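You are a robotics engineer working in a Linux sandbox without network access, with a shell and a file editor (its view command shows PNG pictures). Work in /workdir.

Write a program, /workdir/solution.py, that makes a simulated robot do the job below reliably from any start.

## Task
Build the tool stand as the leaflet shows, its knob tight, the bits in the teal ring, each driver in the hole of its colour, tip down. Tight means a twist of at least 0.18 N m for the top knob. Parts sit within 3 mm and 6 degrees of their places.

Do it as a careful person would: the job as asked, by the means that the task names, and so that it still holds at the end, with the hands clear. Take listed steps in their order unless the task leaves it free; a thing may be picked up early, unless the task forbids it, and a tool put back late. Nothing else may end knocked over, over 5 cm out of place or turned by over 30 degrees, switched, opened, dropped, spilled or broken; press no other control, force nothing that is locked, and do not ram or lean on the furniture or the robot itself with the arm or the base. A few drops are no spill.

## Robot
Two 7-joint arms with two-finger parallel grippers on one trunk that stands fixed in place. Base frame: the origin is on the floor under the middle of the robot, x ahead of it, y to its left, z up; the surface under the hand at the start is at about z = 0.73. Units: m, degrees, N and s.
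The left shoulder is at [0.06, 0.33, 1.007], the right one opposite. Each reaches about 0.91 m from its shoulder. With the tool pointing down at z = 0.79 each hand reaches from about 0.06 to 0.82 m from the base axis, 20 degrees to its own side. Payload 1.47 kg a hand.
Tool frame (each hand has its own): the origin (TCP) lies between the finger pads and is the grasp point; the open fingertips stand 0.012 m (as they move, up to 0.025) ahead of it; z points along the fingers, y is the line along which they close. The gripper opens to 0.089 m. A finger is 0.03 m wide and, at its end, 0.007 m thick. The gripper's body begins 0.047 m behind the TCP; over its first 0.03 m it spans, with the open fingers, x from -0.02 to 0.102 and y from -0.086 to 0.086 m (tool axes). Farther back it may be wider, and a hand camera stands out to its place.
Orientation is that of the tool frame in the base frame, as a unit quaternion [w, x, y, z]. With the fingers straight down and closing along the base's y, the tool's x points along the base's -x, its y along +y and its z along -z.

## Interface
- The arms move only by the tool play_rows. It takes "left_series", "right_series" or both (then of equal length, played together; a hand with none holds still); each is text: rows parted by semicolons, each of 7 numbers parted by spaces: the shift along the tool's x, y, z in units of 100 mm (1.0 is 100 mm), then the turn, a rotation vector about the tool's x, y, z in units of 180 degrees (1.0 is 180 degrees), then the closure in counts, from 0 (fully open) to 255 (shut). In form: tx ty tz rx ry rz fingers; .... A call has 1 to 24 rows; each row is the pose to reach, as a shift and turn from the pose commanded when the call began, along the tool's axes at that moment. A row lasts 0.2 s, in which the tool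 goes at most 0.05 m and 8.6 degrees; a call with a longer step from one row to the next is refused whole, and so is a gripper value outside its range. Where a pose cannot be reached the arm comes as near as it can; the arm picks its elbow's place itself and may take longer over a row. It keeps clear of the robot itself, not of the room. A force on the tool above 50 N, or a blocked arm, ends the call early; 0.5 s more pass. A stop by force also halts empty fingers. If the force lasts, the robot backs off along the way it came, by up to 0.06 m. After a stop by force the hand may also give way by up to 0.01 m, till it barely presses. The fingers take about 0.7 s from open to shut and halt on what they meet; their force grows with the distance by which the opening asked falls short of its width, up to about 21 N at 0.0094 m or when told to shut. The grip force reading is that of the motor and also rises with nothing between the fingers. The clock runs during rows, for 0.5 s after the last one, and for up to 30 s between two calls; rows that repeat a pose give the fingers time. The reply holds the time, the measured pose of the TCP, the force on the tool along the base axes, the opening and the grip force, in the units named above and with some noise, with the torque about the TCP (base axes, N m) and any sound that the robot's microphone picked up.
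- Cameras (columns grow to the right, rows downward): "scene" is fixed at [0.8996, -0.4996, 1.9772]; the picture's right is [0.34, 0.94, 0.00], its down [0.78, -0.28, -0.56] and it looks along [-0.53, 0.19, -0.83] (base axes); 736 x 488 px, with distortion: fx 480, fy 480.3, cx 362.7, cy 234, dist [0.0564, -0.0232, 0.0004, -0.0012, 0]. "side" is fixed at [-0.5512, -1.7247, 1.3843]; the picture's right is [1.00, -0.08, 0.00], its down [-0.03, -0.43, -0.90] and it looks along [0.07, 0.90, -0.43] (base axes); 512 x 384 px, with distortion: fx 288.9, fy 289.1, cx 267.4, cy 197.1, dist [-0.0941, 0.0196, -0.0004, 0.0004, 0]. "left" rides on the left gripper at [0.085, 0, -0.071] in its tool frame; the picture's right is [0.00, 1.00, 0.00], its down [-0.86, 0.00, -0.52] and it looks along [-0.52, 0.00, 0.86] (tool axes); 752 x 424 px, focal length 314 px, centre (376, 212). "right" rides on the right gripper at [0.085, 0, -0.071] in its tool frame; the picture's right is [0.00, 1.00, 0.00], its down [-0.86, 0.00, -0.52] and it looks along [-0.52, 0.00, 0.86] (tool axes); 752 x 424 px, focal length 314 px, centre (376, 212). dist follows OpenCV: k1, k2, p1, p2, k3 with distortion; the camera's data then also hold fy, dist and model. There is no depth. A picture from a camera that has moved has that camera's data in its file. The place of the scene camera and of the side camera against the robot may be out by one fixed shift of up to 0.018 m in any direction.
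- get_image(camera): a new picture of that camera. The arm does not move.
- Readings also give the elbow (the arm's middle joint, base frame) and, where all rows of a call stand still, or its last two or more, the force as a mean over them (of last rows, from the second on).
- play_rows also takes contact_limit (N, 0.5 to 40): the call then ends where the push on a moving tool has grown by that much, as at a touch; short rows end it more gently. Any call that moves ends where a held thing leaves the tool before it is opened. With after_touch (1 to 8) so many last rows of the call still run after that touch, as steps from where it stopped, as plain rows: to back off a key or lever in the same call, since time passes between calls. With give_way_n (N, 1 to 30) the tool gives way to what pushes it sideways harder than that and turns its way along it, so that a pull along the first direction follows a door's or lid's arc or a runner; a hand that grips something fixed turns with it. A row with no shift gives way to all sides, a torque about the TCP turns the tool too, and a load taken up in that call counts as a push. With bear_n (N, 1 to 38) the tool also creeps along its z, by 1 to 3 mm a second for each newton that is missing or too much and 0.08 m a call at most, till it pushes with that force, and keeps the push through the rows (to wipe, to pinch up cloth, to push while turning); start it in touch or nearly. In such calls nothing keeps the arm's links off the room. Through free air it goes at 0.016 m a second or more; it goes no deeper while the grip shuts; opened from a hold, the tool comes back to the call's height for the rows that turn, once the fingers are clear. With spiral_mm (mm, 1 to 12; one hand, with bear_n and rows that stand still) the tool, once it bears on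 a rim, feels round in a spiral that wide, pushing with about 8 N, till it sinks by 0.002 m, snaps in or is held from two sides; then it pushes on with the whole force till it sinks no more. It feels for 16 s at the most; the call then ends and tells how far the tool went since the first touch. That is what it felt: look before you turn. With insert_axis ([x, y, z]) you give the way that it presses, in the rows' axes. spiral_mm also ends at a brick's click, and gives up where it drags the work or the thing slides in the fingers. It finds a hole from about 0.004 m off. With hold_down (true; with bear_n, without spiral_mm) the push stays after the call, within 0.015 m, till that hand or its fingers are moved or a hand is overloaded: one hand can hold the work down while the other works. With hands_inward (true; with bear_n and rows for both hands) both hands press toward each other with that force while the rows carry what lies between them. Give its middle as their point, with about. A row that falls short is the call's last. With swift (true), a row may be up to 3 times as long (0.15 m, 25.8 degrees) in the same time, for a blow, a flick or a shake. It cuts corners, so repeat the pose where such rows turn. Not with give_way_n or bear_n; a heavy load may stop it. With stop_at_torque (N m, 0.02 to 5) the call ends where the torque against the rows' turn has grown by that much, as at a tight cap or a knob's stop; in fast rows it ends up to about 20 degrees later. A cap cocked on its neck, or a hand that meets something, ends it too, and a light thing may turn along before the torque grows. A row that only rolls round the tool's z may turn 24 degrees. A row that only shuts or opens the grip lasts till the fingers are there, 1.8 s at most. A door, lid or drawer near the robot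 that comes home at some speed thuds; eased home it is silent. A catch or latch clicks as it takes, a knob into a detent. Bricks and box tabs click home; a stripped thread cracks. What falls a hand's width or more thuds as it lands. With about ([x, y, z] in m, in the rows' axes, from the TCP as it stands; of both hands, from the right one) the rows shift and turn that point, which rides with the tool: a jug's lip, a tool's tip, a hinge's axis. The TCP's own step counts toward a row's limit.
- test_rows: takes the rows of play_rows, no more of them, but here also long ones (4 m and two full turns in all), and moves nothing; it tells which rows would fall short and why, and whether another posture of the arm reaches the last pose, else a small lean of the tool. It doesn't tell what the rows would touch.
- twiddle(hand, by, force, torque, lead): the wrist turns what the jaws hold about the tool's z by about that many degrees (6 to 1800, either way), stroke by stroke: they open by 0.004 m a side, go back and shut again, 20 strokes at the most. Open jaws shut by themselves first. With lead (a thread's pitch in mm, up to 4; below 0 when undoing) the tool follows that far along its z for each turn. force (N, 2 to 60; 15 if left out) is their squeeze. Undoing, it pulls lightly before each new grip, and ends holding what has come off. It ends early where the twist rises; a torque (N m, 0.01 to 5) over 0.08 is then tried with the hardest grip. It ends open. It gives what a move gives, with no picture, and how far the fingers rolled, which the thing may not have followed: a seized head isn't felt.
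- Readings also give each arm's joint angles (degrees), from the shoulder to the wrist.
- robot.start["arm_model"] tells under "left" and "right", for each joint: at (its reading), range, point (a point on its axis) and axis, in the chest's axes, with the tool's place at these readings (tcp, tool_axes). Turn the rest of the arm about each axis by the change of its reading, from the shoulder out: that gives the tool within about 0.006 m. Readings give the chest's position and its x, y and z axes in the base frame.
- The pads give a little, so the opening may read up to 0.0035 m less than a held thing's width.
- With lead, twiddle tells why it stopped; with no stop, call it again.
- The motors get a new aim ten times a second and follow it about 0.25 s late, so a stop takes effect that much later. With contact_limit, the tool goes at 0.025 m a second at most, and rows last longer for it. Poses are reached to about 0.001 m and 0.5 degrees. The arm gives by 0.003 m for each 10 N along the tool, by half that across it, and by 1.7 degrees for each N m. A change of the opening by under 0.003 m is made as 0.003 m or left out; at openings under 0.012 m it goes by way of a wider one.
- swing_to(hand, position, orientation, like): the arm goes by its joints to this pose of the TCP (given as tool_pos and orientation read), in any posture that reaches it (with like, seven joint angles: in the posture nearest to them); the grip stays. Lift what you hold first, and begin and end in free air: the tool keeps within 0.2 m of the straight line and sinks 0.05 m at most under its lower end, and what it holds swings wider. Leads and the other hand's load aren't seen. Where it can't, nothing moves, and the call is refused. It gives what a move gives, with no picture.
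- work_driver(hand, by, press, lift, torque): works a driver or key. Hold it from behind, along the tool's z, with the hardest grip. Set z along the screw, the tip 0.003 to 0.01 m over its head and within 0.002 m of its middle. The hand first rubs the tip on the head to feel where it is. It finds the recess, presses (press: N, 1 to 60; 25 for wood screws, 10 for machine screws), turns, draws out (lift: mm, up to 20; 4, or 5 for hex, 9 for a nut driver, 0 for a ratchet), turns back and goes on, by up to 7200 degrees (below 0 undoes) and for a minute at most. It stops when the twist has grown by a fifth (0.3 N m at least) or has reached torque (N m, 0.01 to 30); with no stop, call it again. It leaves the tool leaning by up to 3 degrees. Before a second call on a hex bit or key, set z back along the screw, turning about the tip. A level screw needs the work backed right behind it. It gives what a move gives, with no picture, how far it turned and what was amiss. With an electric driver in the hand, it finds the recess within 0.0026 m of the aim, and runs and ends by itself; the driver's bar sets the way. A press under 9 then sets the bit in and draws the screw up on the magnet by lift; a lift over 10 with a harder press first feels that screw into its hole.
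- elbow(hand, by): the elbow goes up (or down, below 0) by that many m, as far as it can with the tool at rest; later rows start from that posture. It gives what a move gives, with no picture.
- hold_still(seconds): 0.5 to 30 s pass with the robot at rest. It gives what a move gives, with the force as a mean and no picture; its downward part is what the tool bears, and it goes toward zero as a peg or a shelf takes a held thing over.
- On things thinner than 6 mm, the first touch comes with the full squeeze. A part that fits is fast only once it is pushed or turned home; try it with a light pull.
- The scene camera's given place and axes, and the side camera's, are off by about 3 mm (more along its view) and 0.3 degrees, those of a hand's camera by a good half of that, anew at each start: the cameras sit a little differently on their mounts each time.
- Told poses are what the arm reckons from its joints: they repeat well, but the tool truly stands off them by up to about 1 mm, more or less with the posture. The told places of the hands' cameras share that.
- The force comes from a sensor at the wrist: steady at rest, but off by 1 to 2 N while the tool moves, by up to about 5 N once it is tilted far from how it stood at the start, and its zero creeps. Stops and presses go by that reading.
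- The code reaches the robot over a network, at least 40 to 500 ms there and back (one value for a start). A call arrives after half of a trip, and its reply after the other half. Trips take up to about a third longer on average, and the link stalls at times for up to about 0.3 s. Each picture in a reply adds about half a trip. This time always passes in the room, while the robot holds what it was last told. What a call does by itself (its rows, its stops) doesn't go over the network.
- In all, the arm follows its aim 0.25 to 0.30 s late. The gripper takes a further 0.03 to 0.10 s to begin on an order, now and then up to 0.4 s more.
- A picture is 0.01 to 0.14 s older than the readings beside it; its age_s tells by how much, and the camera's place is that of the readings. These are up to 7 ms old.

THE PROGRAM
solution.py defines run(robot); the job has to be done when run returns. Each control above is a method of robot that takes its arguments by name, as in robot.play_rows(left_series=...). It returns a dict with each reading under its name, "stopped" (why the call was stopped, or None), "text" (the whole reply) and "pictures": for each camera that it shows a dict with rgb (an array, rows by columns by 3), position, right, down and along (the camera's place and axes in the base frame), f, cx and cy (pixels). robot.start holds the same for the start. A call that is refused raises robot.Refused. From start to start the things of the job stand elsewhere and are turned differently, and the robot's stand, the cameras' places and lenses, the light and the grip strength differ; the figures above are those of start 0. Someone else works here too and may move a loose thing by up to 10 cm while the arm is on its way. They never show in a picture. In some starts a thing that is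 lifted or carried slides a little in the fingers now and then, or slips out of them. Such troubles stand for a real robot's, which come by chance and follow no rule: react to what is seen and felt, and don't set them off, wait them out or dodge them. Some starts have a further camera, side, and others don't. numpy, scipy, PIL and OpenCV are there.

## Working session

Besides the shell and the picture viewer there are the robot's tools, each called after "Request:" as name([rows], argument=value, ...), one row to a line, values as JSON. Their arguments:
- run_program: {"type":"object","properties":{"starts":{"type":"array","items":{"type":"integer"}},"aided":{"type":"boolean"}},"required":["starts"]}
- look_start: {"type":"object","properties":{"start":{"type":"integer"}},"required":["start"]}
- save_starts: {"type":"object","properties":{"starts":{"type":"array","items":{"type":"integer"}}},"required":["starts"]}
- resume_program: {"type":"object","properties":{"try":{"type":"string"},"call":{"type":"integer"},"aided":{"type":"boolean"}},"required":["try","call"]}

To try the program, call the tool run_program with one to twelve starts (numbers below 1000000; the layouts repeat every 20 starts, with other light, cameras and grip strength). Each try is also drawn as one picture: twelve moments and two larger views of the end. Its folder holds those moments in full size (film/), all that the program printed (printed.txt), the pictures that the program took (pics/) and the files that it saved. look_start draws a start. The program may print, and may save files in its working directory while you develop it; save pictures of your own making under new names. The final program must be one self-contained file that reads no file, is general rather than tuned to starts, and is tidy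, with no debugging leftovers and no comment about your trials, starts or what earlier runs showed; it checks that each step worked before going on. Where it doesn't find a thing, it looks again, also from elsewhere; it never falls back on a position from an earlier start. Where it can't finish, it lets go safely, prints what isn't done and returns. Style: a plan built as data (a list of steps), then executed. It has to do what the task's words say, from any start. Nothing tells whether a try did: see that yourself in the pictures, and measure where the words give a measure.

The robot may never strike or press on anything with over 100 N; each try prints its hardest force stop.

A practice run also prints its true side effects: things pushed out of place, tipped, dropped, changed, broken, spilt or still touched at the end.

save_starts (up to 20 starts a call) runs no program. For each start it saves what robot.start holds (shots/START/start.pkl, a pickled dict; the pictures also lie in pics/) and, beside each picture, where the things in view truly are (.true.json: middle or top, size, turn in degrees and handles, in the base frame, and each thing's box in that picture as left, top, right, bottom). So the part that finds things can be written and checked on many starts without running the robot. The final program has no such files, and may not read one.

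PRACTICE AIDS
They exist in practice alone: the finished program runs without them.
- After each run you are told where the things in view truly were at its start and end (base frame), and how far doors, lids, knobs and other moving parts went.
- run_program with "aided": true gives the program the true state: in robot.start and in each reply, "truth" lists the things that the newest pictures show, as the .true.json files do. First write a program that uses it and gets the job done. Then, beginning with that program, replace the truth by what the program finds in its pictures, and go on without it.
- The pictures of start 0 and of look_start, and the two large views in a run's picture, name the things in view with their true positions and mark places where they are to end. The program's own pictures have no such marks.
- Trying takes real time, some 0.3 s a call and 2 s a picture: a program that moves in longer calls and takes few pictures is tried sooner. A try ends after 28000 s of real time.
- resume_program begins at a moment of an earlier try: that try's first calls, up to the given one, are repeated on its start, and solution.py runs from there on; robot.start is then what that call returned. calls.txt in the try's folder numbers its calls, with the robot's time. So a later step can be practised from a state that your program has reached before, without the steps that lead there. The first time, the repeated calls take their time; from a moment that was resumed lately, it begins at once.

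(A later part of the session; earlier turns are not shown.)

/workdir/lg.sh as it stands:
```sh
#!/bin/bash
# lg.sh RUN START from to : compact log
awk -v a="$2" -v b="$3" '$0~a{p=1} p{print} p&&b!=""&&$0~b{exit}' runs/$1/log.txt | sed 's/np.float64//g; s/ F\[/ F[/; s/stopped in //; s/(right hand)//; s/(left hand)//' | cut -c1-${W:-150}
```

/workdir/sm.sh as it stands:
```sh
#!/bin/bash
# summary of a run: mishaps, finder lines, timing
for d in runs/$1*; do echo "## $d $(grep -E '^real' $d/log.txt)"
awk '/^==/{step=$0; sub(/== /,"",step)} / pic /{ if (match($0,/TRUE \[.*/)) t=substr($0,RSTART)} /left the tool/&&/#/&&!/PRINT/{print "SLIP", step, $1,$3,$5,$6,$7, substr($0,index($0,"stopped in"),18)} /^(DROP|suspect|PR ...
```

Request:
run_program(starts=[11,13,14,16,17,0,1,2,3,4,5,6], aided=true)

```text
start 11: the program ran to its end; ended at 670 s after 213 calls; force stops 0; side effects: wd knob is still touched; picture: runs/023_start11/film.png
truly, at the start (base frame, m): well disc middle [0.293, 0.269, 0.744], turned -112.0 degrees; spacer tube middle [0.289, 0.052, 0.745], turned -2.0 degrees; colour disc middle [0.5, 0.271, 0.741], turned -107.0 degrees; bit ring middle [0.326, -0.038, 0.741], turned -20.0 degrees; precision driver middle [0.514, -0.077, 0.795], turned -90.0 degrees; precision driver middle [0.476, -0.113, 0.795], turned -90.0 degrees; precision driver middle [0.514, -0.149, 0.795], turned -90.0 degrees; precision driver middle [0.476, -0.041, 0.795], turned -90.0 degrees; precision driver middle [0.476, -0.149, 0.795], turned -90.0 degrees; precision driver middle [0.514, -0.113, 0.795], turned -90.0 degrees; precision driver middle [0.476, -0.077, 0.795], turned -90.0 degrees; precision driver middle [0.514, -0.041, 0.795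], turned -90.0 degrees; spare bit middle [0.398, -0.032, 0.748], turned -90.0 degrees; spare bit middle [0.398, -0.057, 0.748], turned -90.0 degrees; spare bit middle [0.398, -0.082, 0.748], turned -90.0 degrees; spare bit middle [0.398, -0.107, 0.748], turned -90.0 degrees
truly, at the end (base frame, m): well disc middle [0.645, 0.121, 0.776], turned -61.0 degrees; colour disc middle [0.65, 0.121, 0.831], turned -60.0 degrees; bit ring middle [0.652, 0.121, 0.853], turned -60.0 degrees; precision driver middle [0.514, -0.077, 0.795], turned -90.0 degrees; precision driver middle [0.476, -0.113, 0.795], turned -90.0 degrees; precision driver middle [0.514, -0.149, 0.795], turned -90.0 degrees; precision driver middle [0.476, -0.041, 0.795], turned -90.0 degrees; precision driver middle [0.476, -0.149, 0.795], turned -90.0 degrees; precision driver middle [0.514, -0.113, 0.795], turned -90.0 degrees; precision driver middle [0.476, -0.077, 0.795], turned -90.0 degrees; precision driver middle [0.514, -0.041, 0.795], turned -90.0 degrees; top knob middle [0.653, 0.122, 0.882], turned -88.0 degrees; stand foot middle [0.648, 0.121, 0.808], turned -60.0 degrees; stand leaflet middle [0.788, 0.055, 0.863], turned -94.0 degrees; vibration motor middle [0.29, -0.36, 0.743], turned -90.0 degrees; small camera middle [0.38, -0.36, 0.743], turned -90.0 degrees
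screw the knob tight: the knob slipped out of the fingers
screw the knob tight: the knob is not where it was
screw the knob tight: the stand is not clearly seen
screw the knob tight: the stand is not clearly seen
^^^^^^
  File "solution.py", line 2125, in screw_on
    arm, seated = bring(bench, part, seat)
                  ~~~~~^^^^^^^^^^^^^^^^^^^
  File "solution.py", line 2016, in bring
    bench.measure_stand(bench.other(arm))
    ~~~~~~~~~~~~~~~~~~~^^^^^^^^^^^^^^^^^^
  File "solution.py", line 1478, in measure_stand
    pose = shift(*shifts[sum(picture.rate(group, self.base.pose, shifts) for picture in pictures).argmax()]) @ self.base.pose
                         ^^^^^^^^^^^^^^^^^^^^^^^^^^^^^^^^^^^^^^^^^^^^^^^^^^^^^^^^^^^^^^^^^^^^^^^^^^^^^^^
AttributeError: 'int' object has no attribute 'argmax'

start 13: the program ran to its end; ended at 1307 s after 451 calls; force stops 0; side effects: none; picture: runs/023_start13/film.png
truly, at the start (base frame, m): well disc middle [0.381, 0.133, 0.744], turned 69.0 degrees; spacer tube middle [0.349, -0.131, 0.745], turned -38.0 degrees; colour disc middle [0.577, 0.203, 0.741], turned -22.0 degrees; bit ring middle [0.392, -0.243, 0.741], turned -167.0 degrees; precision driver middle [0.614, -0.177, 0.795], turned -90.0 degrees; precision driver middle [0.576, -0.213, 0.795], turned -90.0 degrees; precision driver middle [0.614, -0.249, 0.795], turned -90.0 degrees; precision driver middle [0.576, -0.141, 0.795], turned -90.0 degrees; precision driver middle [0.576, -0.249, 0.795], turned -90.0 degrees; precision driver middle [0.614, -0.213, 0.795], turned -90.0 degrees; precision driver middle [0.576, -0.177, 0.795], turned -90.0 degrees; precision driver middle [0.614, -0.141, 0.795], turned -90.0 degrees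; spare bit middle [0.498, -0.132, 0.748], turned -90.0 degrees; spare bit middle [0.498, -0.157, 0.748], turned -90.0 degrees; spare bit middle [0.498, -0.182, 0.748], turned -90.0 degrees; spare bit middle [0.498, -0.207, 0.748], turned -90.0 degrees
truly, at the end (base frame, m): well disc middle [0.54, 0.01, 0.762], turned -89.0 degrees; spacer tube middle [0.54, 0.01, 0.791], turned -127.0 degrees; colour disc middle [0.54, 0.01, 0.817], turned -90.0 degrees; bit ring middle [0.54, 0.01, 0.839], turned -89.0 degrees; precision driver middle [0.488, 0.01, 0.813], turned -79.0 degrees; precision driver middle [0.502, -0.028, 0.813], turned -29.0 degrees; precision driver middle [0.54, -0.044, 0.813], turned -80.0 degrees; precision driver middle [0.578, -0.026, 0.813], turned -93.0 degrees; precision driver middle [0.594, 0.011, 0.813], turned -49.0 degrees; precision driver middle [0.578, 0.048, 0.813], turned -29.0 degrees; precision driver middle [0.539, 0.063, 0.813], turned -90.0 degrees; precision driver middle [0.503, 0.047, 0.813], turned -79.0 degrees; spare bit middle [0.556, 0.037, 0.846], turned -139.0 degrees; spare bit middle [0.571, 0.01, 0.846], turned 161.0 degrees; spare bit middle [0.524, 0.037, 0.846], turned -79.0 degrees; spare bit middle [0.509, 0.01, 0.846], turned -9.0 degrees
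put the colour disc on the post: the colour disc is not where it was
screw the knob tight: the knob slipped out of the fingers

start 14: the program ran to its end; ended at 2178 s after 491 calls; force stops 13, the hardest at 80 N; side effects: wg leaflet was pushed out of place; picture: runs/023_start14/film.png
truly, at the start (base frame, m): well disc middle [0.284, 0.221, 0.744], turned -95.0 degrees; spacer tube middle [0.327, -0.264, 0.745], turned 160.0 degrees; colour disc middle [0.481, 0.262, 0.741], turned -83.0 degrees; bit ring middle [0.303, -0.085, 0.741], turned 113.0 degrees; precision driver middle [0.514, -0.177, 0.795], turned -90.0 degrees; precision driver middle [0.476, -0.213, 0.795], turned -90.0 degrees; precision driver middle [0.514, -0.249, 0.795], turned -90.0 degrees; precision driver middle [0.476, -0.141, 0.795], turned -90.0 degrees; precision driver middle [0.476, -0.249, 0.795], turned -90.0 degrees; precision driver middle [0.514, -0.213, 0.795], turned -90.0 degrees; precision driver middle [0.476, -0.177, 0.795], turned -90.0 degrees; precision driver middle [0.514, -0.141, 0.795], turned -90.0 degrees; spare bit middle [0.398, -0.132, 0.748], turned -90.0 degrees; spare bit middle [0.398, -0.157, 0.748], turned -90.0 degrees; spare bit middle [0.398, -0.182, 0.748], turned -90.0 degrees; spare bit middle [0.398, -0.207, 0.748], turned -90.0 degrees
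truly, at the end (base frame, m): well disc middle [0.533, 0.219, 0.762], turned -43.0 degrees; spacer tube middle [0.532, 0.218, 0.791], turned 161.0 degrees; colour disc middle [0.534, 0.218, 0.817], turned -43.0 degrees; bit ring middle [0.533, 0.218, 0.839], turned -46.0 degrees; precision driver middle [0.514, -0.177, 0.795], turned -90.0 degrees; precision driver middle [0.476, -0.213, 0.795], turned -90.0 degrees; precision driver middle [0.514, -0.249, 0.795], turned -90.0 degrees; precision driver middle [0.476, -0.141, 0.795], turned -90.0 degrees; precision driver middle [0.476, -0.249, 0.795], turned -90.0 degrees; precision driver middle [0.514, -0.213, 0.795], turned -90.0 degrees; precision driver middle [0.476, -0.177, 0.795], turned -90.0 degrees; precision driver middle [0.514, -0.141, 0.795], turned -90.0 degrees; spare bit middle [0.398, -0.132, 0.748], turned -90.0 degrees; spare bit middle [0.398, -0.232, 0.748], turned -90.0 degrees; spare bit middle [0.398, -0.257, 0.748], turned -90.0 degrees; large camera middle [0.29, -0.405, 0.744], turned -90.0 degrees
m stopped on its way: stopped in row 9 (left hand): the force on the tool passed its limit at 50 N (the readings are from after the stop); the commanded pose is now the measured one
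screw the knob tight: the left arm stopped on its way: stopped in row 7 (left hand): the force on the tool passed its limit at 51 N (the readings are from after the stop); the commanded pose is now the measured one
screw the knob tight: the left arm stopped on its way: stopped in row 9 (left hand): the force on the tool passed its limit at 52 N (the readings are from after the stop); the commanded pose is now the measured one
screw the knob tight: the left arm stopped on its way: stopped in row 9 (left hand): the force on the tool passed its limit at 58 N (the readings are from after the stop); the commanded pose is now the measured one
screw the knob tight: the left arm stopped on its way: stopped in row 9 (left hand): the force on the tool passed its limit at 51 N (the readings are from after the stop); the commanded pose is now the measured one
screw the knob tight: the left arm stopped on its way: stopped in row 4 (left hand): the force on the tool passed its limit at 55 N (the readings are from after the stop); the commanded pose is now the measured one
screw the knob tight: the left arm stopped on its way: stopped in row 6 (left hand): the force on the tool passed its limit at 54 N (the readings are from after the stop); the commanded pose is now the measured one
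screw the knob tight: the left arm stopped on its way: stopped in row 5 (left hand): the force on the tool passed its limit at 53 N (the readings are from after the stop); the commanded pose is now the measured one
not done: screw the knob tight
not done: read the colours of the drivers
not done: note how the bench looks before the bits
not done: put bit 6 in the teal ring
not done: put bit 5 in the teal ring
not done: put bit 4 in the teal ring
not done: put bit 3 in the teal ring
not done: put bit 2 in the teal ring
not done: put bit 1 in the teal ring
not done: note how the bench looks before the drivers
not done: put the matching driver in hole 2
not done: put the matching driver in hole 3
not done: put the matching driver in hole 1
not done: put the matching driver in hole 4
not done: put the matching driver in hole 8
not done: put the matching driver in hole 5
not done: put the matching driver in hole 7
not done: put the matching driver in hole 6
not done: see that all bits and drivers stand in their holes

start 16: the program ran to its end; ended at 854 s after 390 calls; force stops 0; side effects: none; picture: runs/023_start16/film.png
truly, at the start (base frame, m): well disc middle [0.448, 0.07, 0.744], turned 25.0 degrees; spacer tube middle [0.485, -0.253, 0.745], turned -19.0 degrees; colour disc middle [0.631, 0.115, 0.741], turned -94.0 degrees; bit ring middle [0.466, -0.093, 0.741], turned 86.0 degrees; precision driver middle [0.664, -0.277, 0.795], turned -90.0 degrees; precision driver middle [0.626, -0.313, 0.795], turned -90.0 degrees; precision driver middle [0.664, -0.349, 0.795], turned -90.0 degrees; precision driver middle [0.626, -0.241, 0.795], turned -90.0 degrees; precision driver middle [0.626, -0.349, 0.795], turned -90.0 degrees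; precision driver middle [0.664, -0.313, 0.795], turned -90.0 degrees; precision driver middle [0.626, -0.277, 0.795], turned -90.0 degrees; precision driver middle [0.664, -0.241, 0.795], turned -90.0 degrees; spare bit middle [0.548, -0.233, 0.748], turned -90.0 degrees; spare bit middle [0.548, -0.258, 0.748], turned -90.0 degrees; spare bit middle [0.548, -0.283, 0.748], turned -90.0 degrees; spare bit middle [0.548, -0.308, 0.748], turned -90.0 degrees
truly, at the end (base frame, m): well disc middle [0.59, -0.09, 0.762], turned -90.0 degrees; spacer tube middle [0.59, -0.09, 0.791], turned -90.0 degrees; colour disc middle [0.59, -0.09, 0.817], turned -90.0 degrees; bit ring middle [0.59, -0.09, 0.839], turned -90.0 degrees; precision driver middle [0.537, -0.089, 0.813], turned -41.0 degrees; precision driver middle [0.552, -0.127, 0.813], turned -100.0 degrees; precision driver middle [0.59, -0.144, 0.813], turned -70.0 degrees; precision driver middle [0.627, -0.127, 0.813], turned -70.0 degrees; precision driver middle [0.642, -0.09, 0.813], turned -41.0 degrees; precision driver middle [0.627, -0.052, 0.813], turned 160.0 degrees; precision driver middle [0.589, -0.036, 0.813], turned -80.0 degrees; precision driver middle [0.553, -0.053, 0.813], turned -70.0 degrees; spare bit middle [0.606, -0.063, 0.846], turned -140.0 degrees; spare bit middle [0.621, -0.09, 0.846], turned 159.0 degrees; spare bit middle [0.574, -0.063, 0.846], turned -69.0 degrees; spare bit middle [0.605, -0.117, 0.846], turned 101.0 degrees

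start 17: the program ran to its end; ended at 2261 s after 902 calls; force stops 0; side effects: none; picture: runs/023_start17/film.png
truly, at the start (base frame, m): well disc middle [0.409, 0.145, 0.744], turned -45.0 degrees; spacer tube middle [0.377, -0.299, 0.745], turned 133.0 degrees; colour disc middle [0.592, 0.144, 0.741], turned -13.0 degrees; bit ring middle [0.389, -0.166, 0.741], turned 115.0 degrees; precision driver middle [0.614, -0.227, 0.795], turned -90.0 degrees; precision driver middle [0.576, -0.263, 0.795], turned -90.0 degrees; precision driver middle [0.614, -0.299, 0.795], turned -90.0 degrees; precision driver middle [0.576, -0.191, 0.795], turned -90.0 degrees; precision driver middle [0.576, -0.299, 0.795], turned -90.0 degrees; precision driver middle [0.614, -0.263, 0.795], turned -90.0 degrees; precision driver middle [0.576, -0.227, 0.795], turned -90.0 degrees; precision driver middle [0.614, -0.191, 0.795], turned -90.0 degrees; spare bit middle [0.498, -0.182, 0.748], turned -90.0 degrees; spare bit middle [0.498, -0.207, 0.748], turned -90.0 degrees; spare bit middle [0.498, -0.232, 0.748], turned -90.0 degrees; spare bit middle [0.498, -0.257, 0.748], turned -90.0 degrees
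truly, at the end (base frame, m): well disc middle [0.54, -0.048, 0.762], turned -99.0 degrees; spacer tube middle [0.541, -0.047, 0.791], turned 54.0 degrees; colour disc middle [0.541, -0.048, 0.817], turned -99.0 degrees; bit ring middle [0.541, -0.048, 0.839], turned -99.0 degrees; precision driver middle [0.489, -0.039, 0.813], turned -56.0 degrees; precision driver middle [0.498, -0.078, 0.813], turned -120.0 degrees; precision driver middle [0.532, -0.101, 0.813], turned -99.0 degrees; precision driver middle [0.572, -0.09, 0.813], turned -103.0 degrees; precision driver middle [0.592, -0.056, 0.813], turned -55.0 degrees; precision driver middle [0.585, -0.018, 0.813], turned -39.0 degrees; precision driver middle [0.55, 0.005, 0.813], turned -99.0 degrees; precision driver middle [0.511, -0.005, 0.813], turned -79.0 degrees; spare bit middle [0.561, -0.024, 0.846], turned -149.0 degrees; spare bit middle [0.572, -0.053, 0.846], turned 151.0 degrees; spare bit middle [0.53, -0.019, 0.846], turned -81.0 degrees; spare bit middle [0.51, -0.043, 0.846], turned -15.0 degrees
put bit 1 in the teal ring: the right arm stopped on its way: stopped in row 5 (right hand): the held thing left the tool; the commanded pose is now the measured one
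put bit 1 in the teal ring: there is no room to grip the bit 1
put bit 1 in the teal ring: there is no room to grip the bit 1
put bit 1 in the teal ring: the fingers missed the bit 1
put bit 1 in the teal ring: the fingers missed the bit 1
put bit 1 in the teal ring: the fingers missed the bit 1
put bit 1 in the teal ring: there is no room to grip the bit 1
put bit 1 in the teal ring: there is no room to grip the bit 1
put bit 1 in the teal ring: there is no room to grip the bit 1
put bit 1 in the teal ring: there is no room to grip the bit 1
put bit 1 in the teal ring: the fingers missed the bit 1
put bit 1 in the teal ring: there is no room to grip the bit 1
put bit 1 in the teal ring: the fingers missed the bit 1
put bit 1 in the teal ring: the fingers missed the bit 1
put bit 1 in the teal ring: the fingers missed the bit 1
put bit 1 in the teal ring: the fingers missed the bit 1
put bit 1 in the teal ring: the fingers missed the bit 1
put bit 1 in the teal ring: the fingers missed the bit 1
not done: put bit 1 in the teal ring

start 0: the program ran to its end; ended at 885 s after 393 calls; force stops 0; side effects: none; picture: runs/023_start0/film.png
truly, at the start (base frame, m): well disc middle [0.466, 0.246, 0.744], turned -86.0 degrees; spacer tube middle [0.497, -0.026, 0.745], turned 8.0 degrees; colour disc middle [0.635, 0.202, 0.741], turned -88.0 degrees; bit ring middle [0.423, -0.256, 0.741], turned -2.0 degrees; precision driver middle [0.664, -0.177, 0.795], turned -90.0 degrees; precision driver middle [0.626, -0.213, 0.795], turned -90.0 degrees; precision driver middle [0.664, -0.249, 0.795], turned -90.0 degrees; precision driver middle [0.626, -0.141, 0.795], turned -90.0 degrees; precision driver middle [0.626, -0.249, 0.795],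 turned -90.0 degrees; precision driver middle [0.664, -0.213, 0.795], turned -90.0 degrees; precision driver middle [0.626, -0.177, 0.795], turned -90.0 degrees; precision driver middle [0.664, -0.141, 0.795], turned -90.0 degrees; spare bit middle [0.548, -0.132, 0.748], turned -90.0 degrees; spare bit middle [0.548, -0.157, 0.748], turned -90.0 degrees; spare bit middle [0.548, -0.182, 0.748], turned -90.0 degrees; spare bit middle [0.548, -0.207, 0.748], turned -90.0 degrees
truly, at the end (base frame, m): well disc middle [0.59, 0.01, 0.762], turned -89.0 degrees; spacer tube middle [0.59, 0.01, 0.791], turned 67.0 degrees; colour disc middle [0.59, 0.01, 0.817], turned -89.0 degrees; bit ring middle [0.59, 0.01, 0.839], turned -90.0 degrees; precision driver middle [0.538, 0.009, 0.813], turned -78.0 degrees; precision driver middle [0.554, -0.028, 0.813], turned 161.0 degrees; precision driver middle [0.59, -0.042, 0.813], turned -70.0 degrees; precision driver middle [0.627, -0.027, 0.813], turned -69.0 degrees; precision driver middle [0.644, 0.012, 0.813], turned -19.0 degrees; precision driver middle [0.628, 0.048, 0.813], turned -58.0 degrees; precision driver middle [0.589, 0.063, 0.813], turned -88.0 degrees; precision driver middle [0.553, 0.047, 0.813], turned -69.0 degrees; spare bit middle [0.606, 0.038, 0.846], turned -140.0 degrees; spare bit middle [0.622, 0.01, 0.846], turned 159.0 degrees; spare bit middle [0.575, 0.038, 0.846], turned -70.0 degrees; spare bit middle [0.606, -0.017, 0.846], turned 99.0 degrees

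start 1: the program ran to its end; ended at 979 s after 421 calls; force stops 0; side effects: none; picture: runs/023_start1/film.png
truly, at the start (base frame, m): well disc middle [0.349, 0.34, 0.744], turned -117.0 degrees; spacer tube middle [0.358, 0.012, 0.745], turned 55.0 degrees; colour disc middle [0.536, 0.297, 0.741], turned -100.0 degrees; bit ring middle [0.341, -0.132, 0.741], turned 103.0 degrees; precision driver middle [0.564, -0.077, 0.795], turned -90.0 degrees; precision driver middle [0.526, -0.113, 0.795], turned -90.0 degrees; precision driver middle [0.564, -0.149, 0.795], turned -90.0 degrees; precision driver middle [0.526, -0.041, 0.795], turned -90.0 degrees; precision driver middle [0.526, -0.149, 0.795], turned -90.0 degrees; precision driver middle [0.564, -0.113, 0.795], turned -90.0 degrees; precision driver middle [0.526, -0.077, 0.795], turned -90.0 degrees; precision driver middle [0.564, -0.041, 0.795], turned -90.0 degrees; spare bit middle [0.448, -0.032, 0.748], turned -90.0 degrees; spare bit middle [0.448, -0.057, 0.748], turned -90.0 degrees; spare bit middle [0.448, -0.082, 0.748], turned -90.0 degrees; spare bit middle [0.448, -0.107, 0.748], turned -90.0 degrees
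truly, at the end (base frame, m): well disc middle [0.487, 0.112, 0.762], turned -85.0 degrees; spacer tube middle [0.487, 0.112, 0.791], turned 169.0 degrees; colour disc middle [0.487, 0.111, 0.817], turned -85.0 degrees; bit ring middle [0.487, 0.112, 0.839], turned -85.0 degrees; precision driver middle [0.435, 0.107, 0.813], turned -105.0 degrees; precision driver middle [0.452, 0.071, 0.813], turned -35.0 degrees; precision driver middle [0.491, 0.059, 0.813], turned -83.0 degrees; precision driver middle [0.527, 0.077, 0.813], turned -95.0 degrees; precision driver middle [0.541, 0.117, 0.813], turned -41.0 degrees; precision driver middle [0.522, 0.152, 0.813], turned -96.0 degrees; precision driver middle [0.482, 0.164, 0.813], turned -85.0 degrees; precision driver middle [0.446, 0.146, 0.813], turned 24.0 degrees; spare bit middle [0.501, 0.14, 0.846], turned -134.0 degrees; spare bit middle [0.518, 0.115, 0.846], turned 175.0 degrees; spare bit middle [0.469, 0.137, 0.846], turned -88.0 degrees; spare bit middle [0.505, 0.086, 0.846], turned 54.0 degrees
put the teal ring on the post: the left arm stopped on its way: stopped in row 4 (left hand): the held thing left the tool; the commanded pose is now the measured one

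start 2: the program ran to its end; ended at 1787 s after 816 calls; force stops 0; side effects: none; picture: runs/023_start2/film.png
truly, at the start (base frame, m): well disc middle [0.384, 0.147, 0.744], turned 127.0 degrees; spacer tube middle [0.444, -0.12, 0.745], turned -10.0 degrees; colour disc middle [0.59, 0.169, 0.741], turned -78.0 degrees; bit ring middle [0.403, -0.257, 0.741], turned -132.0 degrees; precision driver middle [0.614, -0.227, 0.795], turned -90.0 degrees; precision driver middle [0.576, -0.263, 0.795], turned -90.0 degrees; precision driver middle [0.614, -0.299, 0.795], turned -90.0 degrees; precision driver middle [0.576, -0.191, 0.795], turned -90.0 degrees; precision driver middle [0.576, -0.299, 0.795], turned -90.0 degrees; precision driver middle [0.614, -0.263, 0.795], turned -90.0 degrees; precision driver middle [0.576, -0.227, 0.795], turned -90.0 degrees; precision driver middle [0.614, -0.191, 0.795], turned -90.0 degrees; spare bit middle [0.498, -0.182, 0.748], turned -90.0 degrees; spare bit middle [0.498, -0.207, 0.748], turned -90.0 degrees; spare bit middle [0.498, -0.232, 0.748], turned -90.0 degrees; spare bit middle [0.498, -0.257, 0.748], turned -90.0 degrees
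truly, at the end (base frame, m): well disc middle [0.54, -0.04, 0.762], turned -89.0 degrees; spacer tube middle [0.54, -0.04, 0.791], turned -101.0 degrees; colour disc middle [0.54, -0.04, 0.817], turned -90.0 degrees; bit ring middle [0.54, -0.04, 0.839], turned -90.0 degrees; precision driver middle [0.487, -0.039, 0.813], turned -49.0 degrees; precision driver middle [0.502, -0.077, 0.813], turned -114.0 degrees; precision driver middle [0.541, -0.094, 0.813], turned -89.0 degrees; precision driver middle [0.577, -0.077, 0.813], turned -100.0 degrees; precision driver middle [0.592, -0.039, 0.813], turned -49.0 degrees; precision driver middle [0.578, -0.002, 0.813], turned -39.0 degrees; precision driver middle [0.539, 0.014, 0.813], turned -89.0 degrees; precision driver middle [0.503, -0.003, 0.813], turned -79.0 degrees; spare bit middle [0.555, -0.013, 0.846], turned -140.0 degrees; spare bit middle [0.571, -0.039, 0.846], turned 157.0 degrees; spare bit middle [0.525, -0.013, 0.846], turned -69.0 degrees; spare bit middle [0.556, -0.066, 0.846], turned 100.0 degrees
put bit 1 in the teal ring: the bit 1 slipped out of the fingers
put bit 1 in the teal ring: the fingers missed the bit 1
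put bit 1 in the teal ring: there is no room to grip the bit 1
put bit 1 in the teal ring: the fingers missed the bit 1
put bit 1 in the teal ring: the fingers missed the bit 1
put bit 1 in the teal ring: the fingers missed the bit 1
put bit 1 in the teal ring: the fingers missed the bit 1
put bit 1 in the teal ring: there is no room to grip the bit 1
put bit 1 in the teal ring: there is no room to grip the bit 1
put bit 1 in the teal ring: there is no room to grip the bit 1
put bit 1 in the teal ring: there is no room to grip the bit 1
put bit 1 in the teal ring: the fingers missed the bit 1
put bit 1 in the teal ring: the fingers missed the bit 1
put bit 1 in the teal ring: the fingers missed the bit 1
put bit 1 in the teal ring: the fingers missed the bit 1
put bit 1 in the teal ring: the fingers missed the bit 1
put bit 1 in the teal ring: the fingers missed the bit 1
put bit 1 in the teal ring: the fingers missed the bit 1
not done: put bit 1 in the teal ring

start 3: the program ran to its end; ended at 1017 s after 398 calls; force stops 0; side effects: none; picture: runs/023_start3/film.png
truly, at the start (base frame, m): well disc middle [0.39, 0.244, 0.744], turned -102.0 degrees; spacer tube middle [0.451, -0.092, 0.745], turned -169.0 degrees; colour disc middle [0.568, 0.242, 0.741], turned -75.0 degrees; bit ring middle [0.364, -0.117, 0.741], turned 76.0 degrees; precision driver middle [0.614, -0.177, 0.795], turned -90.0 degrees; precision driver middle [0.576, -0.213, 0.795], turned -90.0 degrees; precision driver middle [0.614, -0.249, 0.795], turned -90.0 degrees; precision driver middle [0.576, -0.141, 0.795], turned -90.0 degrees; precision driver middle [0.576, -0.249, 0.795], turned -90.0 degrees; precision driver middle [0.614, -0.213, 0.795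], turned -90.0 degrees; precision driver middle [0.576, -0.177, 0.795], turned -90.0 degrees; precision driver middle [0.614, -0.141, 0.795], turned -90.0 degrees; spare bit middle [0.498, -0.132, 0.748], turned -90.0 degrees; spare bit middle [0.498, -0.157, 0.748], turned -90.0 degrees; spare bit middle [0.498, -0.182, 0.748], turned -90.0 degrees; spare bit middle [0.498, -0.207, 0.748], turned -90.0 degrees
truly, at the end (base frame, m): well disc middle [0.54, 0.01, 0.762], turned -90.0 degrees; spacer tube middle [0.54, 0.011, 0.791], turned 101.0 degrees; colour disc middle [0.54, 0.01, 0.817], turned -90.0 degrees; bit ring middle [0.54, 0.01, 0.839], turned -91.0 degrees; precision driver middle [0.488, 0.01, 0.813], turned -79.0 degrees; precision driver middle [0.502, -0.028, 0.813], turned -60.0 degrees; precision driver middle [0.54, -0.044, 0.813], turned -110.0 degrees; precision driver middle [0.577, -0.027, 0.813], turned -100.0 degrees; precision driver middle [0.592, 0.011, 0.813], turned -49.0 degrees; precision driver middle [0.578, 0.048, 0.813], turned -29.0 degrees; precision driver middle [0.539, 0.064, 0.813], turned -89.0 degrees; precision driver middle [0.503, 0.047, 0.813], turned -69.0 degrees; spare bit middle [0.556, 0.037, 0.846], turned -140.0 degrees; spare bit middle [0.571, 0.01, 0.846], turned 159.0 degrees; spare bit middle [0.524, 0.037, 0.846], turned -70.0 degrees; spare bit middle [0.509, 0.01, 0.846], turned -11.0 degrees

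start 4: the program ran to its end; ended at 2220 s after 1028 calls; force stops 0; side effects: none; picture: runs/023_start4/film.png
truly, at the start (base frame, m): well disc middle [0.364, 0.019, 0.744], turned 27.0 degrees; spacer tube middle [0.572, 0.093, 0.745], turned 133.0 degrees; colour disc middle [0.5, 0.207, 0.741], turned -94.0 degrees; bit ring middle [0.372, -0.145, 0.741], turned -68.0 degrees; precision driver middle [0.614, -0.227, 0.795], turned -90.0 degrees; precision driver middle [0.576, -0.263, 0.795], turned -90.0 degrees; precision driver middle [0.614, -0.299, 0.795], turned -90.0 degrees; precision driver middle [0.576, -0.191, 0.795], turned -90.0 degrees; precision driver middle [0.576, -0.299, 0.795], turned -90.0 degrees; precision driver middle [0.614, -0.263, 0.795], turned -90.0 degrees; precision driver middle [0.576, -0.227, 0.795], turned -90.0 degrees; precision driver middle [0.614, -0.191, 0.795], turned -90.0 degrees; spare bit middle [0.498, -0.182, 0.748], turned -90.0 degrees; spare bit middle [0.498, -0.207, 0.748], turned -90.0 degrees; spare bit middle [0.498, -0.232, 0.748], turned -90.0 degrees; spare bit middle [0.498, -0.257, 0.748], turned -90.0 degrees
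truly, at the end (base frame, m): well disc middle [0.54, -0.038, 0.762], turned -91.0 degrees; colour disc middle [0.54, -0.039, 0.817], turned -91.0 degrees; bit ring middle [0.54, -0.039, 0.839], turned -91.0 degrees; precision driver middle [0.487, -0.038, 0.813], turned -50.0 degrees; precision driver middle [0.501, -0.075, 0.813], turned -61.0 degrees; precision driver middle [0.539, -0.092, 0.813], turned -101.0 degrees; precision driver middle [0.576, -0.077, 0.813], turned -101.0 degrees; precision driver middle [0.592, -0.039, 0.813], turned -91.0 degrees; precision driver middle [0.579, -0.002, 0.813], turned -31.0 degrees; precision driver middle [0.54, 0.015, 0.813], turned -91.0 degrees; precision driver middle [0.503, 0.0, 0.813], turned -76.0 degrees; spare bit middle [0.527, -0.183, 0.736], turned -68.0 degrees; spare bit middle [0.525, -0.011, 0.846], turned -80.0 degrees; spare bit middle [0.524, -0.065, 0.846], turned -109.0 degrees; top knob middle [0.54, -0.039, 0.861], turned 120.0 degrees; loudspeaker middle [0.39, -0.395, 0.743], turned -90.0 degrees
put the spacer tube on the post: the left arm stopped on its way: stopped in row 1 (left hand): the held thing left the tool; the commanded pose is now the measured one
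screw the knob tight: the right arm stopped on its way: stopped in row 8 (right hand): the held thing left the tool; the commanded pose is now the measured one
put bit 5 in the teal ring: the right arm stopped on its way: stopped in row 5 (right hand): the held thing left the tool; the commanded pose is now the measured one
put bit 5 in the teal ring: the fingers missed the bit 5
put bit 5 in the teal ring: the fingers missed the bit 5
put bit 5 in the teal ring: the fingers missed the bit 5
put bit 5 in the teal ring: the fingers missed the bit 5
put bit 5 in the teal ring: the fingers missed the bit 5
put bit 5 in the teal ring: there is no room to grip the bit 5
put bit 5 in the teal ring: there is no room to grip the bit 5
put bit 5 in the teal ring: there is no room to grip the bit 5
put bit 5 in the teal ring: the fingers missed the bit 5
put bit 5 in the teal ring: the fingers missed the bit 5
put bit 5 in the teal ring: the fingers missed the bit 5
put bit 5 in the teal ring: the fingers missed the bit 5
put bit 5 in the teal ring: the fingers missed the bit 5
put bit 5 in the teal ring: the fingers missed the bit 5
put bit 5 in the teal ring: the fingers missed the bit 5
put bit 5 in the teal ring: the fingers missed the bit 5
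put bit 5 in the teal ring: there is no room to grip the bit 5
not done: put bit 5 in the teal ring

start 5: the program ran to its end; ended at 1015 s after 396 calls; force stops 0; side effects: none; picture: runs/023_start5/film.png
truly, at the start (base frame, m): well disc middle [0.432, 0.067, 0.744], turned 93.0 degrees; spacer tube middle [0.35, -0.192, 0.745], turned -44.0 degrees; colour disc middle [0.598, 0.104, 0.741], turned 89.0 degrees; bit ring middle [0.4, -0.36, 0.741], turned -37.0 degrees; precision driver middle [0.614, -0.277, 0.795], turned -90.0 degrees; precision driver middle [0.576, -0.313, 0.795], turned -90.0 degrees; precision driver middle [0.614, -0.349, 0.795], turned -90.0 degrees; precision driver middle [0.576, -0.241, 0.795], turned -90.0 degrees; precision driver middle [0.576, -0.349, 0.795], turned -90.0 degrees; precision driver middle [0.614, -0.313, 0.795], turned -90.0 degrees; precision driver middle [0.576, -0.277, 0.795], turned -90.0 degrees; precision driver middle [0.614, -0.241, 0.795], turned -90.0 degrees; spare bit middle [0.498, -0.233, 0.748], turned -90.0 degrees; spare bit middle [0.498, -0.258, 0.748], turned -90.0 degrees; spare bit middle [0.498, -0.283, 0.748], turned -90.0 degrees; spare bit middle [0.498, -0.308, 0.748], turned -90.0 degrees
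truly, at the end (base frame, m): well disc middle [0.541, -0.094, 0.762], turned -93.0 degrees; spacer tube middle [0.541, -0.093, 0.791], turned -127.0 degrees; colour disc middle [0.541, -0.094, 0.817], turned -93.0 degrees; bit ring middle [0.541, -0.094, 0.839], turned -93.0 degrees; precision driver middle [0.489, -0.091, 0.813], turned -43.0 degrees; precision driver middle [0.5, -0.129, 0.813], turned -33.0 degrees; precision driver middle [0.539, -0.147, 0.813], turned -72.0 degrees; precision driver middle [0.575, -0.133, 0.813], turned -63.0 degrees; precision driver middle [0.594, -0.097, 0.813], turned -44.0 degrees; precision driver middle [0.581, -0.058, 0.813], turned -42.0 degrees; precision driver middle [0.543, -0.04, 0.813], turned -73.0 degrees; precision driver middle [0.505, -0.055, 0.813], turned -63.0 degrees; spare bit middle [0.558, -0.067, 0.846], turned -143.0 degrees; spare bit middle [0.572, -0.095, 0.846], turned 176.0 degrees; spare bit middle [0.526, -0.066, 0.846], turned -71.0 degrees; spare bit middle [0.556, -0.122, 0.846], turned 95.0 degrees

start 6: the program ran to its end; ended at 1230 s after 488 calls; force stops 0; side effects: none; picture: runs/023_start6/film.png
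truly, at the start (base frame, m): well disc middle [0.348, 0.227, 0.744], turned -78.0 degrees; spacer tube middle [0.448, -0.084, 0.745], turned -169.0 degrees; colour disc middle [0.526, 0.208, 0.741], turned -107.0 degrees; bit ring middle [0.308, -0.134, 0.741], turned 135.0 degrees; precision driver middle [0.564, -0.177, 0.795], turned -90.0 degrees; precision driver middle [0.526, -0.213, 0.795], turned -90.0 degrees; precision driver middle [0.564, -0.249, 0.795], turned -90.0 degrees; precision driver middle [0.526, -0.141, 0.795], turned -90.0 degrees; precision driver middle [0.526, -0.249, 0.795], turned -90.0 degrees; precision driver middle [0.564, -0.213, 0.795], turned -90.0 degrees; precision driver middle [0.526, -0.177, 0.795], turned -90.0 degrees; precision driver middle [0.564, -0.141, 0.795], turned -90.0 degrees; spare bit middle [0.448, -0.132, 0.748], turned -90.0 degrees; spare bit middle [0.448, -0.157, 0.748], turned -90.0 degrees; spare bit middle [0.448, -0.182, 0.748], turned -90.0 degrees; spare bit middle [0.448, -0.207, 0.748], turned -90.0 degrees
truly, at the end (base frame, m): well disc middle [0.49, 0.01, 0.762], turned -91.0 degrees; spacer tube middle [0.489, 0.01, 0.791], turned -130.0 degrees; colour disc middle [0.489, 0.01, 0.817], turned -91.0 degrees; bit ring middle [0.489, 0.01, 0.839], turned -91.0 degrees; precision driver middle [0.437, 0.012, 0.813], turned -79.0 degrees; precision driver middle [0.45, -0.027, 0.813], turned -31.0 degrees; precision driver middle [0.489, -0.044, 0.813], turned -101.0 degrees; precision driver middle [0.526, -0.027, 0.813], turned -91.0 degrees; precision driver middle [0.542, 0.01, 0.813], turned -51.0 degrees; precision driver middle [0.529, 0.047, 0.813], turned -31.0 degrees;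 precision driver middle [0.49, 0.064, 0.813], turned -91.0 degrees; precision driver middle [0.454, 0.048, 0.813], turned -71.0 degrees; spare bit middle [0.506, 0.037, 0.846], turned -141.0 degrees; spare bit middle [0.521, 0.01, 0.846], turned 159.0 degrees; spare bit middle [0.474, 0.038, 0.846], turned -71.0 degrees; spare bit middle [0.504, -0.017, 0.846], turned -165.0 degrees
put the teal ring on the post: the left arm stopped on its way: stopped in row 8 (left hand): the held thing left the tool; the commanded pose is now the measured one
put bit 3 in the teal ring: the right arm stopped on its way: stopped in row 6 (right hand): the held thing left the tool; the commanded pose is now the measured one
```

```bash
cd /workdir; W=130 ./sm.sh 023_start11; W=170 ./lg.sh 023_start11 "== screw" | grep -v "^option" | head -75
```

```text
## runs/023_start11 real 1335 cpu 365
spiral [-0.1 0.7 0. ] [-0.04 0.05 0. ]
twist the twist at the wrist rose to the torque asked for
twist the grip shut on nothing
twist the jaws are shut, and hold nothing
twist the jaws are shut, and hold nothing
!! the knob slipped out of the fingers
suspect 0.74 [445.46 111.08 863.88] [-0.1 -0.08 0.99]
found 0.47 [439.63 111.48 867.5 ] [-0.06 -0.01 1. ] 
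suspect 0.71 [441.93 109.75 867.45] [-0.05 -0.05 1. ]
suspect 0.72 [442.44 109.11 866.94] [-0.03 0.04 1. ]
suspect 0.72 [446. 107.31 862.9 ] [-0.03 0.02 1. ]
suspect 0.76 [442.29 104.61 863.32] [-0.01 0.04 1. ]
suspect 0.75 [442. 107.73 866.21] [-0. -0.01 1. ]
suspect 0.55 [485.72 -28.91 857.66] [0.8 0.6 0. ]
found 0.58 [441.41 109.28 859.13] [ 0.09 -0.05 0.99] 
!! the knob is not where it was
suspect 0.75 [443.63 110.08 864.8 ] [-0.13 0.03 0.99]
suspect 0.72 [444.25 109.95 863.95] [-0.13 0.03 0.99]
suspect 0.73 [443.55 113.75 863.23] [-0.08 -0.1 0.99]
suspect 0.72 [443.78 115.05 861.87] [-0.11 -0.03 0.99]
suspect 0.82 [439.4 121.91 854.64] [ 0.11 0.39 -0.91]
found 0.55 [440.15 110.08 868.28] [ 0.03 -0.04 1. ] 
!! the stand is not clearly seen
!! the stand is not clearly seen
Traceback (most recent call last):
AttributeError: 'int' object has no attribute 'argmax'
INSPECT
== screw the knob tight
   state s106
   #108 t210 play15 l [0.3008, 0.4192, 1.0406] o0.0395 F[0.2, 0.1, -0.2] J[4, -47, -17, 141, -12, 85, -131] 
   #109 t211 swin1 l [0.3001, 0.4201, 1.0395] o0.0395 F[0.1, 0.3, -0.1] J[-10, -45, -7, 142, -5, 83, -139] 
   #112 t215 play13 r [0.2643, -0.1772, 0.8127] o0.0441 F[0.1, 0.0, -0.1] J[21, -4, 2, 151, 19, 61, -159] 
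   #113 pic right 
  fit ['knob'] [ 0.   0.5  0.  -0.   0.   0. ] 0.89 101
   #114 t218 play14 r [0.2647, -0.1778, 0.7638] o0.0441 F[0.1, -0.3, 0.2] J[22, 5, 3, 151, 21, 52, -163] 
   #115 t220 play2 r [0.2648, -0.1778, 0.7641] o0.0269 F[0.8, -0.1, 0.5] J[22, 4, 3, 151, 21, 52, -162] 
gripped 0.0269 [ 0.8 -0.1  0.5]
back out [0. 0. 4.]
   #116 t222 play3 r [0.2647, -0.1783, 0.7839] o0.0269 F[-0.1, -0.2, -0.9] J[21, 1, 3, 151, 20, 55, -161] 
   #117 pic right TRUE-held(tool) [1.2 0.8 0.2] tilt 0 mine 0 dyaw -42
  fit [''] [-1.7 -0.1  1.7  0.1  0.8  0. ] 0.98 84
   #119 t226 play15 r [0.4508, 0.106, 0.9063] o0.0269 F[0.4, -0.3, -0.6] J[31, 38, 10, 75, 19, 82, -125] 
   #120 pic right 
  fit [''] [-0.3  0.   0.6  0.   0.1  0. ] 0.81 86
  fit ['base'] [ 1.5 -1.2 -0.1 -0.  -0.   0.1] 0.9 372
   #121 t230 play20 r [0.4537, 0.1045, 0.8914] o0.0269 F[0.2, -0.3, 0.5] J[31, 39, 10, 76, 19, 80, -125] row 13 : CONTACT
lower True [0.11 0.2  4.  ] [ 0.2 -0.3  0.5] [0.02 0.06 0.  ]
   #122 t241 twid1 r [0.4529, 0.1039, 0.8913] o0.0399 F[0.1, -0.2, -0.1] J[32, 38, 9, 78, 20, 79, -113] the twist at the wrist rose to the torque asked for fingers rolled
twist the twist at the wrist rose to the torque asked for
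   #123 t260 twid1 r [0.459, 0.0982, 0.9021] o0.0 F[0.7, -0.4, 0.4] J[41, 37, -6, 77, 28, 83, 2] the grip shut on nothing fingers rolled: -60.0 strokes: 1
twist the grip shut on nothing
   #124 t263 twid1 r [0.4593, 0.0982, 0.9021] o0.0 F[0.2, 0.1, -0.1] J[41, 37, -6, 77, 28, 83, 2] the jaws are shut, and hold nothing fingers rolled: 0.0 strokes: 0
twist the jaws are shut, and hold nothing
   #125 t265 twid1 r [0.4593, 0.0982, 0.9021] o0.0 F[0.2, -0.2, 0.2] J[41, 37, -6, 77, 28, 83, 2] the jaws are shut, and hold nothing fingers rolled: 0.0 strokes: 0
twist the jaws are shut, and hold nothing
   #126 t266 play2 r [0.4593, 0.0982, 0.9021] o0.0 F[0.4, 0.1, 0.0] J[41, 37, -6, 77, 28, 83, 2] 
   #127 t267 play2 r [0.4595, 0.0983, 0.9073] o0.0 F[0.2, -0.2, -0.4] J[41, 37, -6, 76, 28, 83, 3] 
PRINT screw the knob tight: the knob slipped out of the fingers
back out [0. 0. 4.]
   #128 t268 play5 r [0.4596, 0.098, 0.9478] o0.0 F[0.0, -0.2, -0.4] J[40, 35, -5, 72, 27, 88, 5] 
   #129 t275 play24 r [0.4259, 0.0913, 0.948] o0.0889 F[0.2, 0.1, -0.3] J[44, 24, 10, 87, -11, 77, -86] 
   #130 t277 play9 r [0.4072, 0.087, 0.9501] o0.0889 F[0.0, -0.4, -0.3] J[35, 15, 17, 102, -5, 64, -150] 
   #131 pic right 
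suspect 0.74 [445.46 111.08 863.88] [-0.1  -0.08  0.99]
   #133 t310 play11 r [0.4505, 0.107, 0.9299] o0.0889 F[0.0, -0.1, -0.3] J[55, 28, 6, 89, -36, 73, -66] 
   #134 pic right 
   #135 test right hand would fall short: row 9, 10, 11, 12, 13, 14, 15, 16, 17, 18, 19, 20, 21, 22 (row 9: the arm is stretched; short by 0.002 m and 8.0 degrees; anothe
   #136 t315 play21 r [0.3, -0.4208, 1.0401] o0.0889 F[0.1, 0.1, -0.1] J[28, -55, -31, 140, -25, 91, -116] 
   #137 t317 swin1 r [0.2999, -0.4197, 1.0397] o0.0889 F[0.0, -0.1, -0.1] J[-10, -45, -7, 142, -5, 83, -140] 
   #139 t322 play14 l [0.4459, 0.1181, 0.9298] o0.0889 F[0.1, 0.4, -0.2] J[-12, 17, 59, 113, -39, 84, -38] 
   #140 pic left 
found 0.47 [439.63 111.48 867.5 ] [-0.06 -0.01  1.  ]
suspect 0.71 [441.93 109.75 867.45] [-0.05 -0.05  1.  ]
   #141 t331 play14 l [0.301, 0.4186, 1.0406] o0.0889 F[0.1, 0.4, -0.3] J[-13, -45, -5, 142, -4, 83, -141] 
   #142 t336 play21 r [0.41, 0.1219, 0.9522] o0.0889 F[0.1, -0.2, -0.4] J[22, 24, 37, 93, -15, 68, -91] 
   #143 pic right 
suspect 0.72 [442.44 109.11 866.94] [-0.03  0.04  1.  ]
suspect 0.72 [446.   107.31 862.9 ] [-0.03  0.02  1.  ]
   #144 t369 play9 r [0.4393, 0.1431, 0.9499] o0.0889 F[0.1, -0.5, -0.1] J[32, 30, 26, 82, -14, 71, -39] 
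   #145 pic right 
suspect 0.76 [442.29 104.61 863.32] [-0.01  0.04  1.  ]
suspect 0.75 [442.   107.73 866.21] [-0.   -0.01  1.  ]
   #146 t404 play22 r [0.2979, -0.4195, 1.0397] o0.0889 F[0.1, 0.1, -0.3] J[2, -48, -16, 142, -11, 85, -132] 
   #147 t405 swin1 r [0.3001, -0.4201, 1.0396] o0.0889 F[0.2, -0.2, -0.2] J[-10, -45, -7, 142, -5, 83, -140] 
   #148 t408 play12 l [0.342, 0.2392, 1.0005] o0.0889 F[0.2, 0.5, -0.4] J[10, -23, 3, 132, 6, 85, -163] 
   #149 pic left 
suspect 0.55 [485.72 -28.91 857.66] [0.8 0.6 0. ]
   #151 t442 play13 l [0.4911, -0.0305, 0.9226] o0.0889 F[-0.1, 0.7, -0.1] J[19, 10, 27, 122, -48, 36, -99] 
   #152 pic left 
   #154 t445 play10 l [0.489, -0.0234, 0.9232] o0.0889 F[0.1, 0.7, -0.4] J[34, 29, 22, 90, -40, 81, -52] 
   #155 pic left 
   #157 t450 play20 l [0.4801, -0.0315, 0.924] o0.0889 F[0.4, 0.4, -0.4] J[22, 36, 12, 76, 18, 89, 49] 
   #158 pic left 
found 0.58 [441.41 109.28 859.13] [ 0.09 -0.05  0.99]
   #161 t465 play24 l [0.4423, 0.0898, 0.9341] o0.0441 F[0.2, 0.5, -0.2] J[16, -9, 23, 137, -29, 42, -103] 
   #162 t467 play5 l [0.4366, 0.1078, 0.9348] o0.0441 F[0.1, 0.4, -0.4] J[23, -17, 11, 148, -17, 28, -143] 
   #163 pic left 
  fit ['knob'] [-5.1  1.   0.   0.   0.  -0. ] 0.53 97
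PRINT screw the knob tight: the knob is not where it was
back out [0. 0. 4.]
   #164 t469 play5 l [0.4366, 0.1077, 0.9745] o0.0441 F[0.0, 0.6, -0.4] J[25, -20, 9, 144, -14, 35, -146] 
   #165 t472 play6 l [0.401, 0.1127, 0.9503] o0.0889 F[0.5, 0.5, -0.3] J[28, -11, 4, 132, 1, 59, -154] 
```

```bash
cd /workdir && grep -h "twid" runs/0{12,18,20,22,23}_*/log.txt | sed 's/ F\[[^]]*\] J\[[^]]*\]//; s/the twist at the wrist rose to the torque asked for/TIGHT/; s/fingers rolled://' | awk '{$1="";$2="";$3="";$5="";$6="";print}' | cut -c1-120 | head -90; grep -n "#12[23] " runs/023_start11/log.txt; ls runs/023_start11 | grep -v pkl; grep -E "^ *12[123]\b" runs/023_start11/calls.txt | cut -c1-200
```

```text
   r   0.8843] o0.0406 1210.0 strokes: 7
   r   0.881] o0.0403 TIGHT 871.0 strokes: 7
   l   0.8851] o0.0403 900.0 strokes: 6
   l   0.8827] o0.0397 900.0 strokes: 6
   l   0.8812] o0.0397 TIGHT 284.0 strokes: 4
   r   0.8836] o0.0403 1210.0 strokes: 7
   r   0.8808] o0.0395 TIGHT 856.0 strokes: 7
   r   0.8839] o0.0403 1210.0 strokes: 7
   r   0.8812] o0.0403 TIGHT 849.0 strokes: 7
   r   0.8839] o0.0403 1210.0 strokes: 7
   r   0.8812] o0.0409 TIGHT 857.0 strokes: 7
   r   0.8851] o0.0403 1210.0 strokes: 7
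   r   0.8816] o0.0403 TIGHT 858.0 strokes: 7
   r   0.8834] o0.0405 1210.0 strokes: 7
   r   0.8809] o0.0394 TIGHT 880.0 strokes: 7
   r   0.8845] o0.0403 1200.0 strokes: 7
   r   0.881] o0.0396 TIGHT 851.0 strokes: 7
   l   0.8849] o0.0408 900.0 strokes: 6
   l   0.8822] o0.0405 900.0 strokes: 6
   l   0.8805] o0.0405 TIGHT 284.0 strokes: 4
   r   0.8831] o0.0406 1210.0 strokes: 7
   r   0.8795] o0.0406 890.0 strokes: 6
   r   0.8799] o0.0397 TIGHT 1.0 strokes: 2
   l   0.8856] o0.0397 900.0 strokes: 6
   l   0.882] o0.0403 900.0 strokes: 6
   l   0.8811] o0.0397 TIGHT 293.0 strokes: 4
   r   0.8913] o0.0399 TIGHT 1.0 strokes: 2
   r   0.9021] o0.0 the grip shut on nothing -60.0 strokes: 1
   r   0.9021] o0.0 the jaws are shut, and hold nothing 0.0 strokes: 0
   r   0.9021] o0.0 the jaws are shut, and hold nothing 0.0 strokes: 0
   r   0.8892] o0.04 TIGHT 2.0 strokes: 2
   r   0.9004] o0.0 the grip shut on nothing -104.0 strokes: 3
   r   0.9003] o0.0 the jaws are shut, and hold nothing 0.0 strokes: 0
   r   0.9003] o0.0 the jaws are shut, and hold nothing 0.0 strokes: 0
   r   0.8841] o0.0403 1210.0 strokes: 7
   r   0.8812] o0.0397 TIGHT 861.0 strokes: 7
   r   0.8939] o0.04 TIGHT 1.0 strokes: 2
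   r   0.8945] o0.0 the grip shut on nothing -220.0 strokes: 2
   r   0.8945] o0.0 the jaws are shut, and hold nothing 0.0 strokes: 0
   r   0.8945] o0.0 the jaws are shut, and hold nothing 0.0 strokes: 0
   l   0.9005] o0.0 the grip shut on nothing 60.0 strokes: 1
   l   0.9005] o0.0 the jaws are shut, and hold nothing 0.0 strokes: 0
   l   0.9005] o0.0 the jaws are shut, and hold nothing 0.0 strokes: 0
   l   0.9005] o0.0 the jaws are shut, and hold nothing 0.0 strokes: 0
   l   0.9005] o0.0 the jaws are shut, and hold nothing 0.0 strokes: 0
   l   0.9005] o0.0 the jaws are shut, and hold nothing 0.0 strokes: 0
   l   0.9005] o0.0 the jaws are shut, and hold nothing 0.0 strokes: 0
   l   0.9005] o0.0 the jaws are shut, and hold nothing 0.0 strokes: 0
   l   0.9005] o0.0 the jaws are shut, and hold nothing 0.0 strokes: 0
   r   0.8847] o0.0409 1210.0 strokes: 7
   r   0.8814] o0.0403 TIGHT 840.0 strokes: 7
   r   0.8848] o0.0404 1190.0 strokes: 7
   r   0.8814] o0.0404 900.0 strokes: 6
   r   0.8817] o0.0396 TIGHT 1.0 strokes: 2
   r   0.8828] o0.0403 1210.0 strokes: 7
   r   0.8804] o0.0403 TIGHT 850.0 strokes: 7
   r   0.8844] o0.0396 1210.0 strokes: 7
   r   0.8815] o0.0396 TIGHT 851.0 strokes: 7
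   r   0.8849] o0.0403 1210.0 strokes: 7
   r   0.8821] o0.0403 TIGHT 849.0 strokes: 7
   r   0.8844] o0.0396 1210.0 strokes: 7
   r   0.8824] o0.0396 880.0 strokes: 6
   r   0.8822] o0.0405 TIGHT 1.0 strokes: 2
   l   0.8869] o0.0396 970.0 strokes: 6
   l   0.8848] o0.0408 900.0 strokes: 6
   l   0.8836] o0.04 TIGHT 231.0 strokes: 4
185:   #122 t241 twid1 r [0.4529, 0.1039, 0.8913] o0.0399 F[0.1, -0.2, -0.1] J[32, 38, 9, 78, 20, 79, -113] the twist at the wrist rose to the torque asked for fingers rolled: 1.0 strokes: 2
187:   #123 t260 twid1 r [0.459, 0.0982, 0.9021] o0.0 F[0.7, -0.4, 0.4] J[41, 37, -6, 77, 28, 83, 2] the grip shut on nothing fingers rolled: -60.0 strokes: 1
calls.txt
film
film.png
log.txt
pics
printed.txt
solution.py
121 229.6 s play_rows
122 241.2 s twiddle
123 260.4 s twiddle
```

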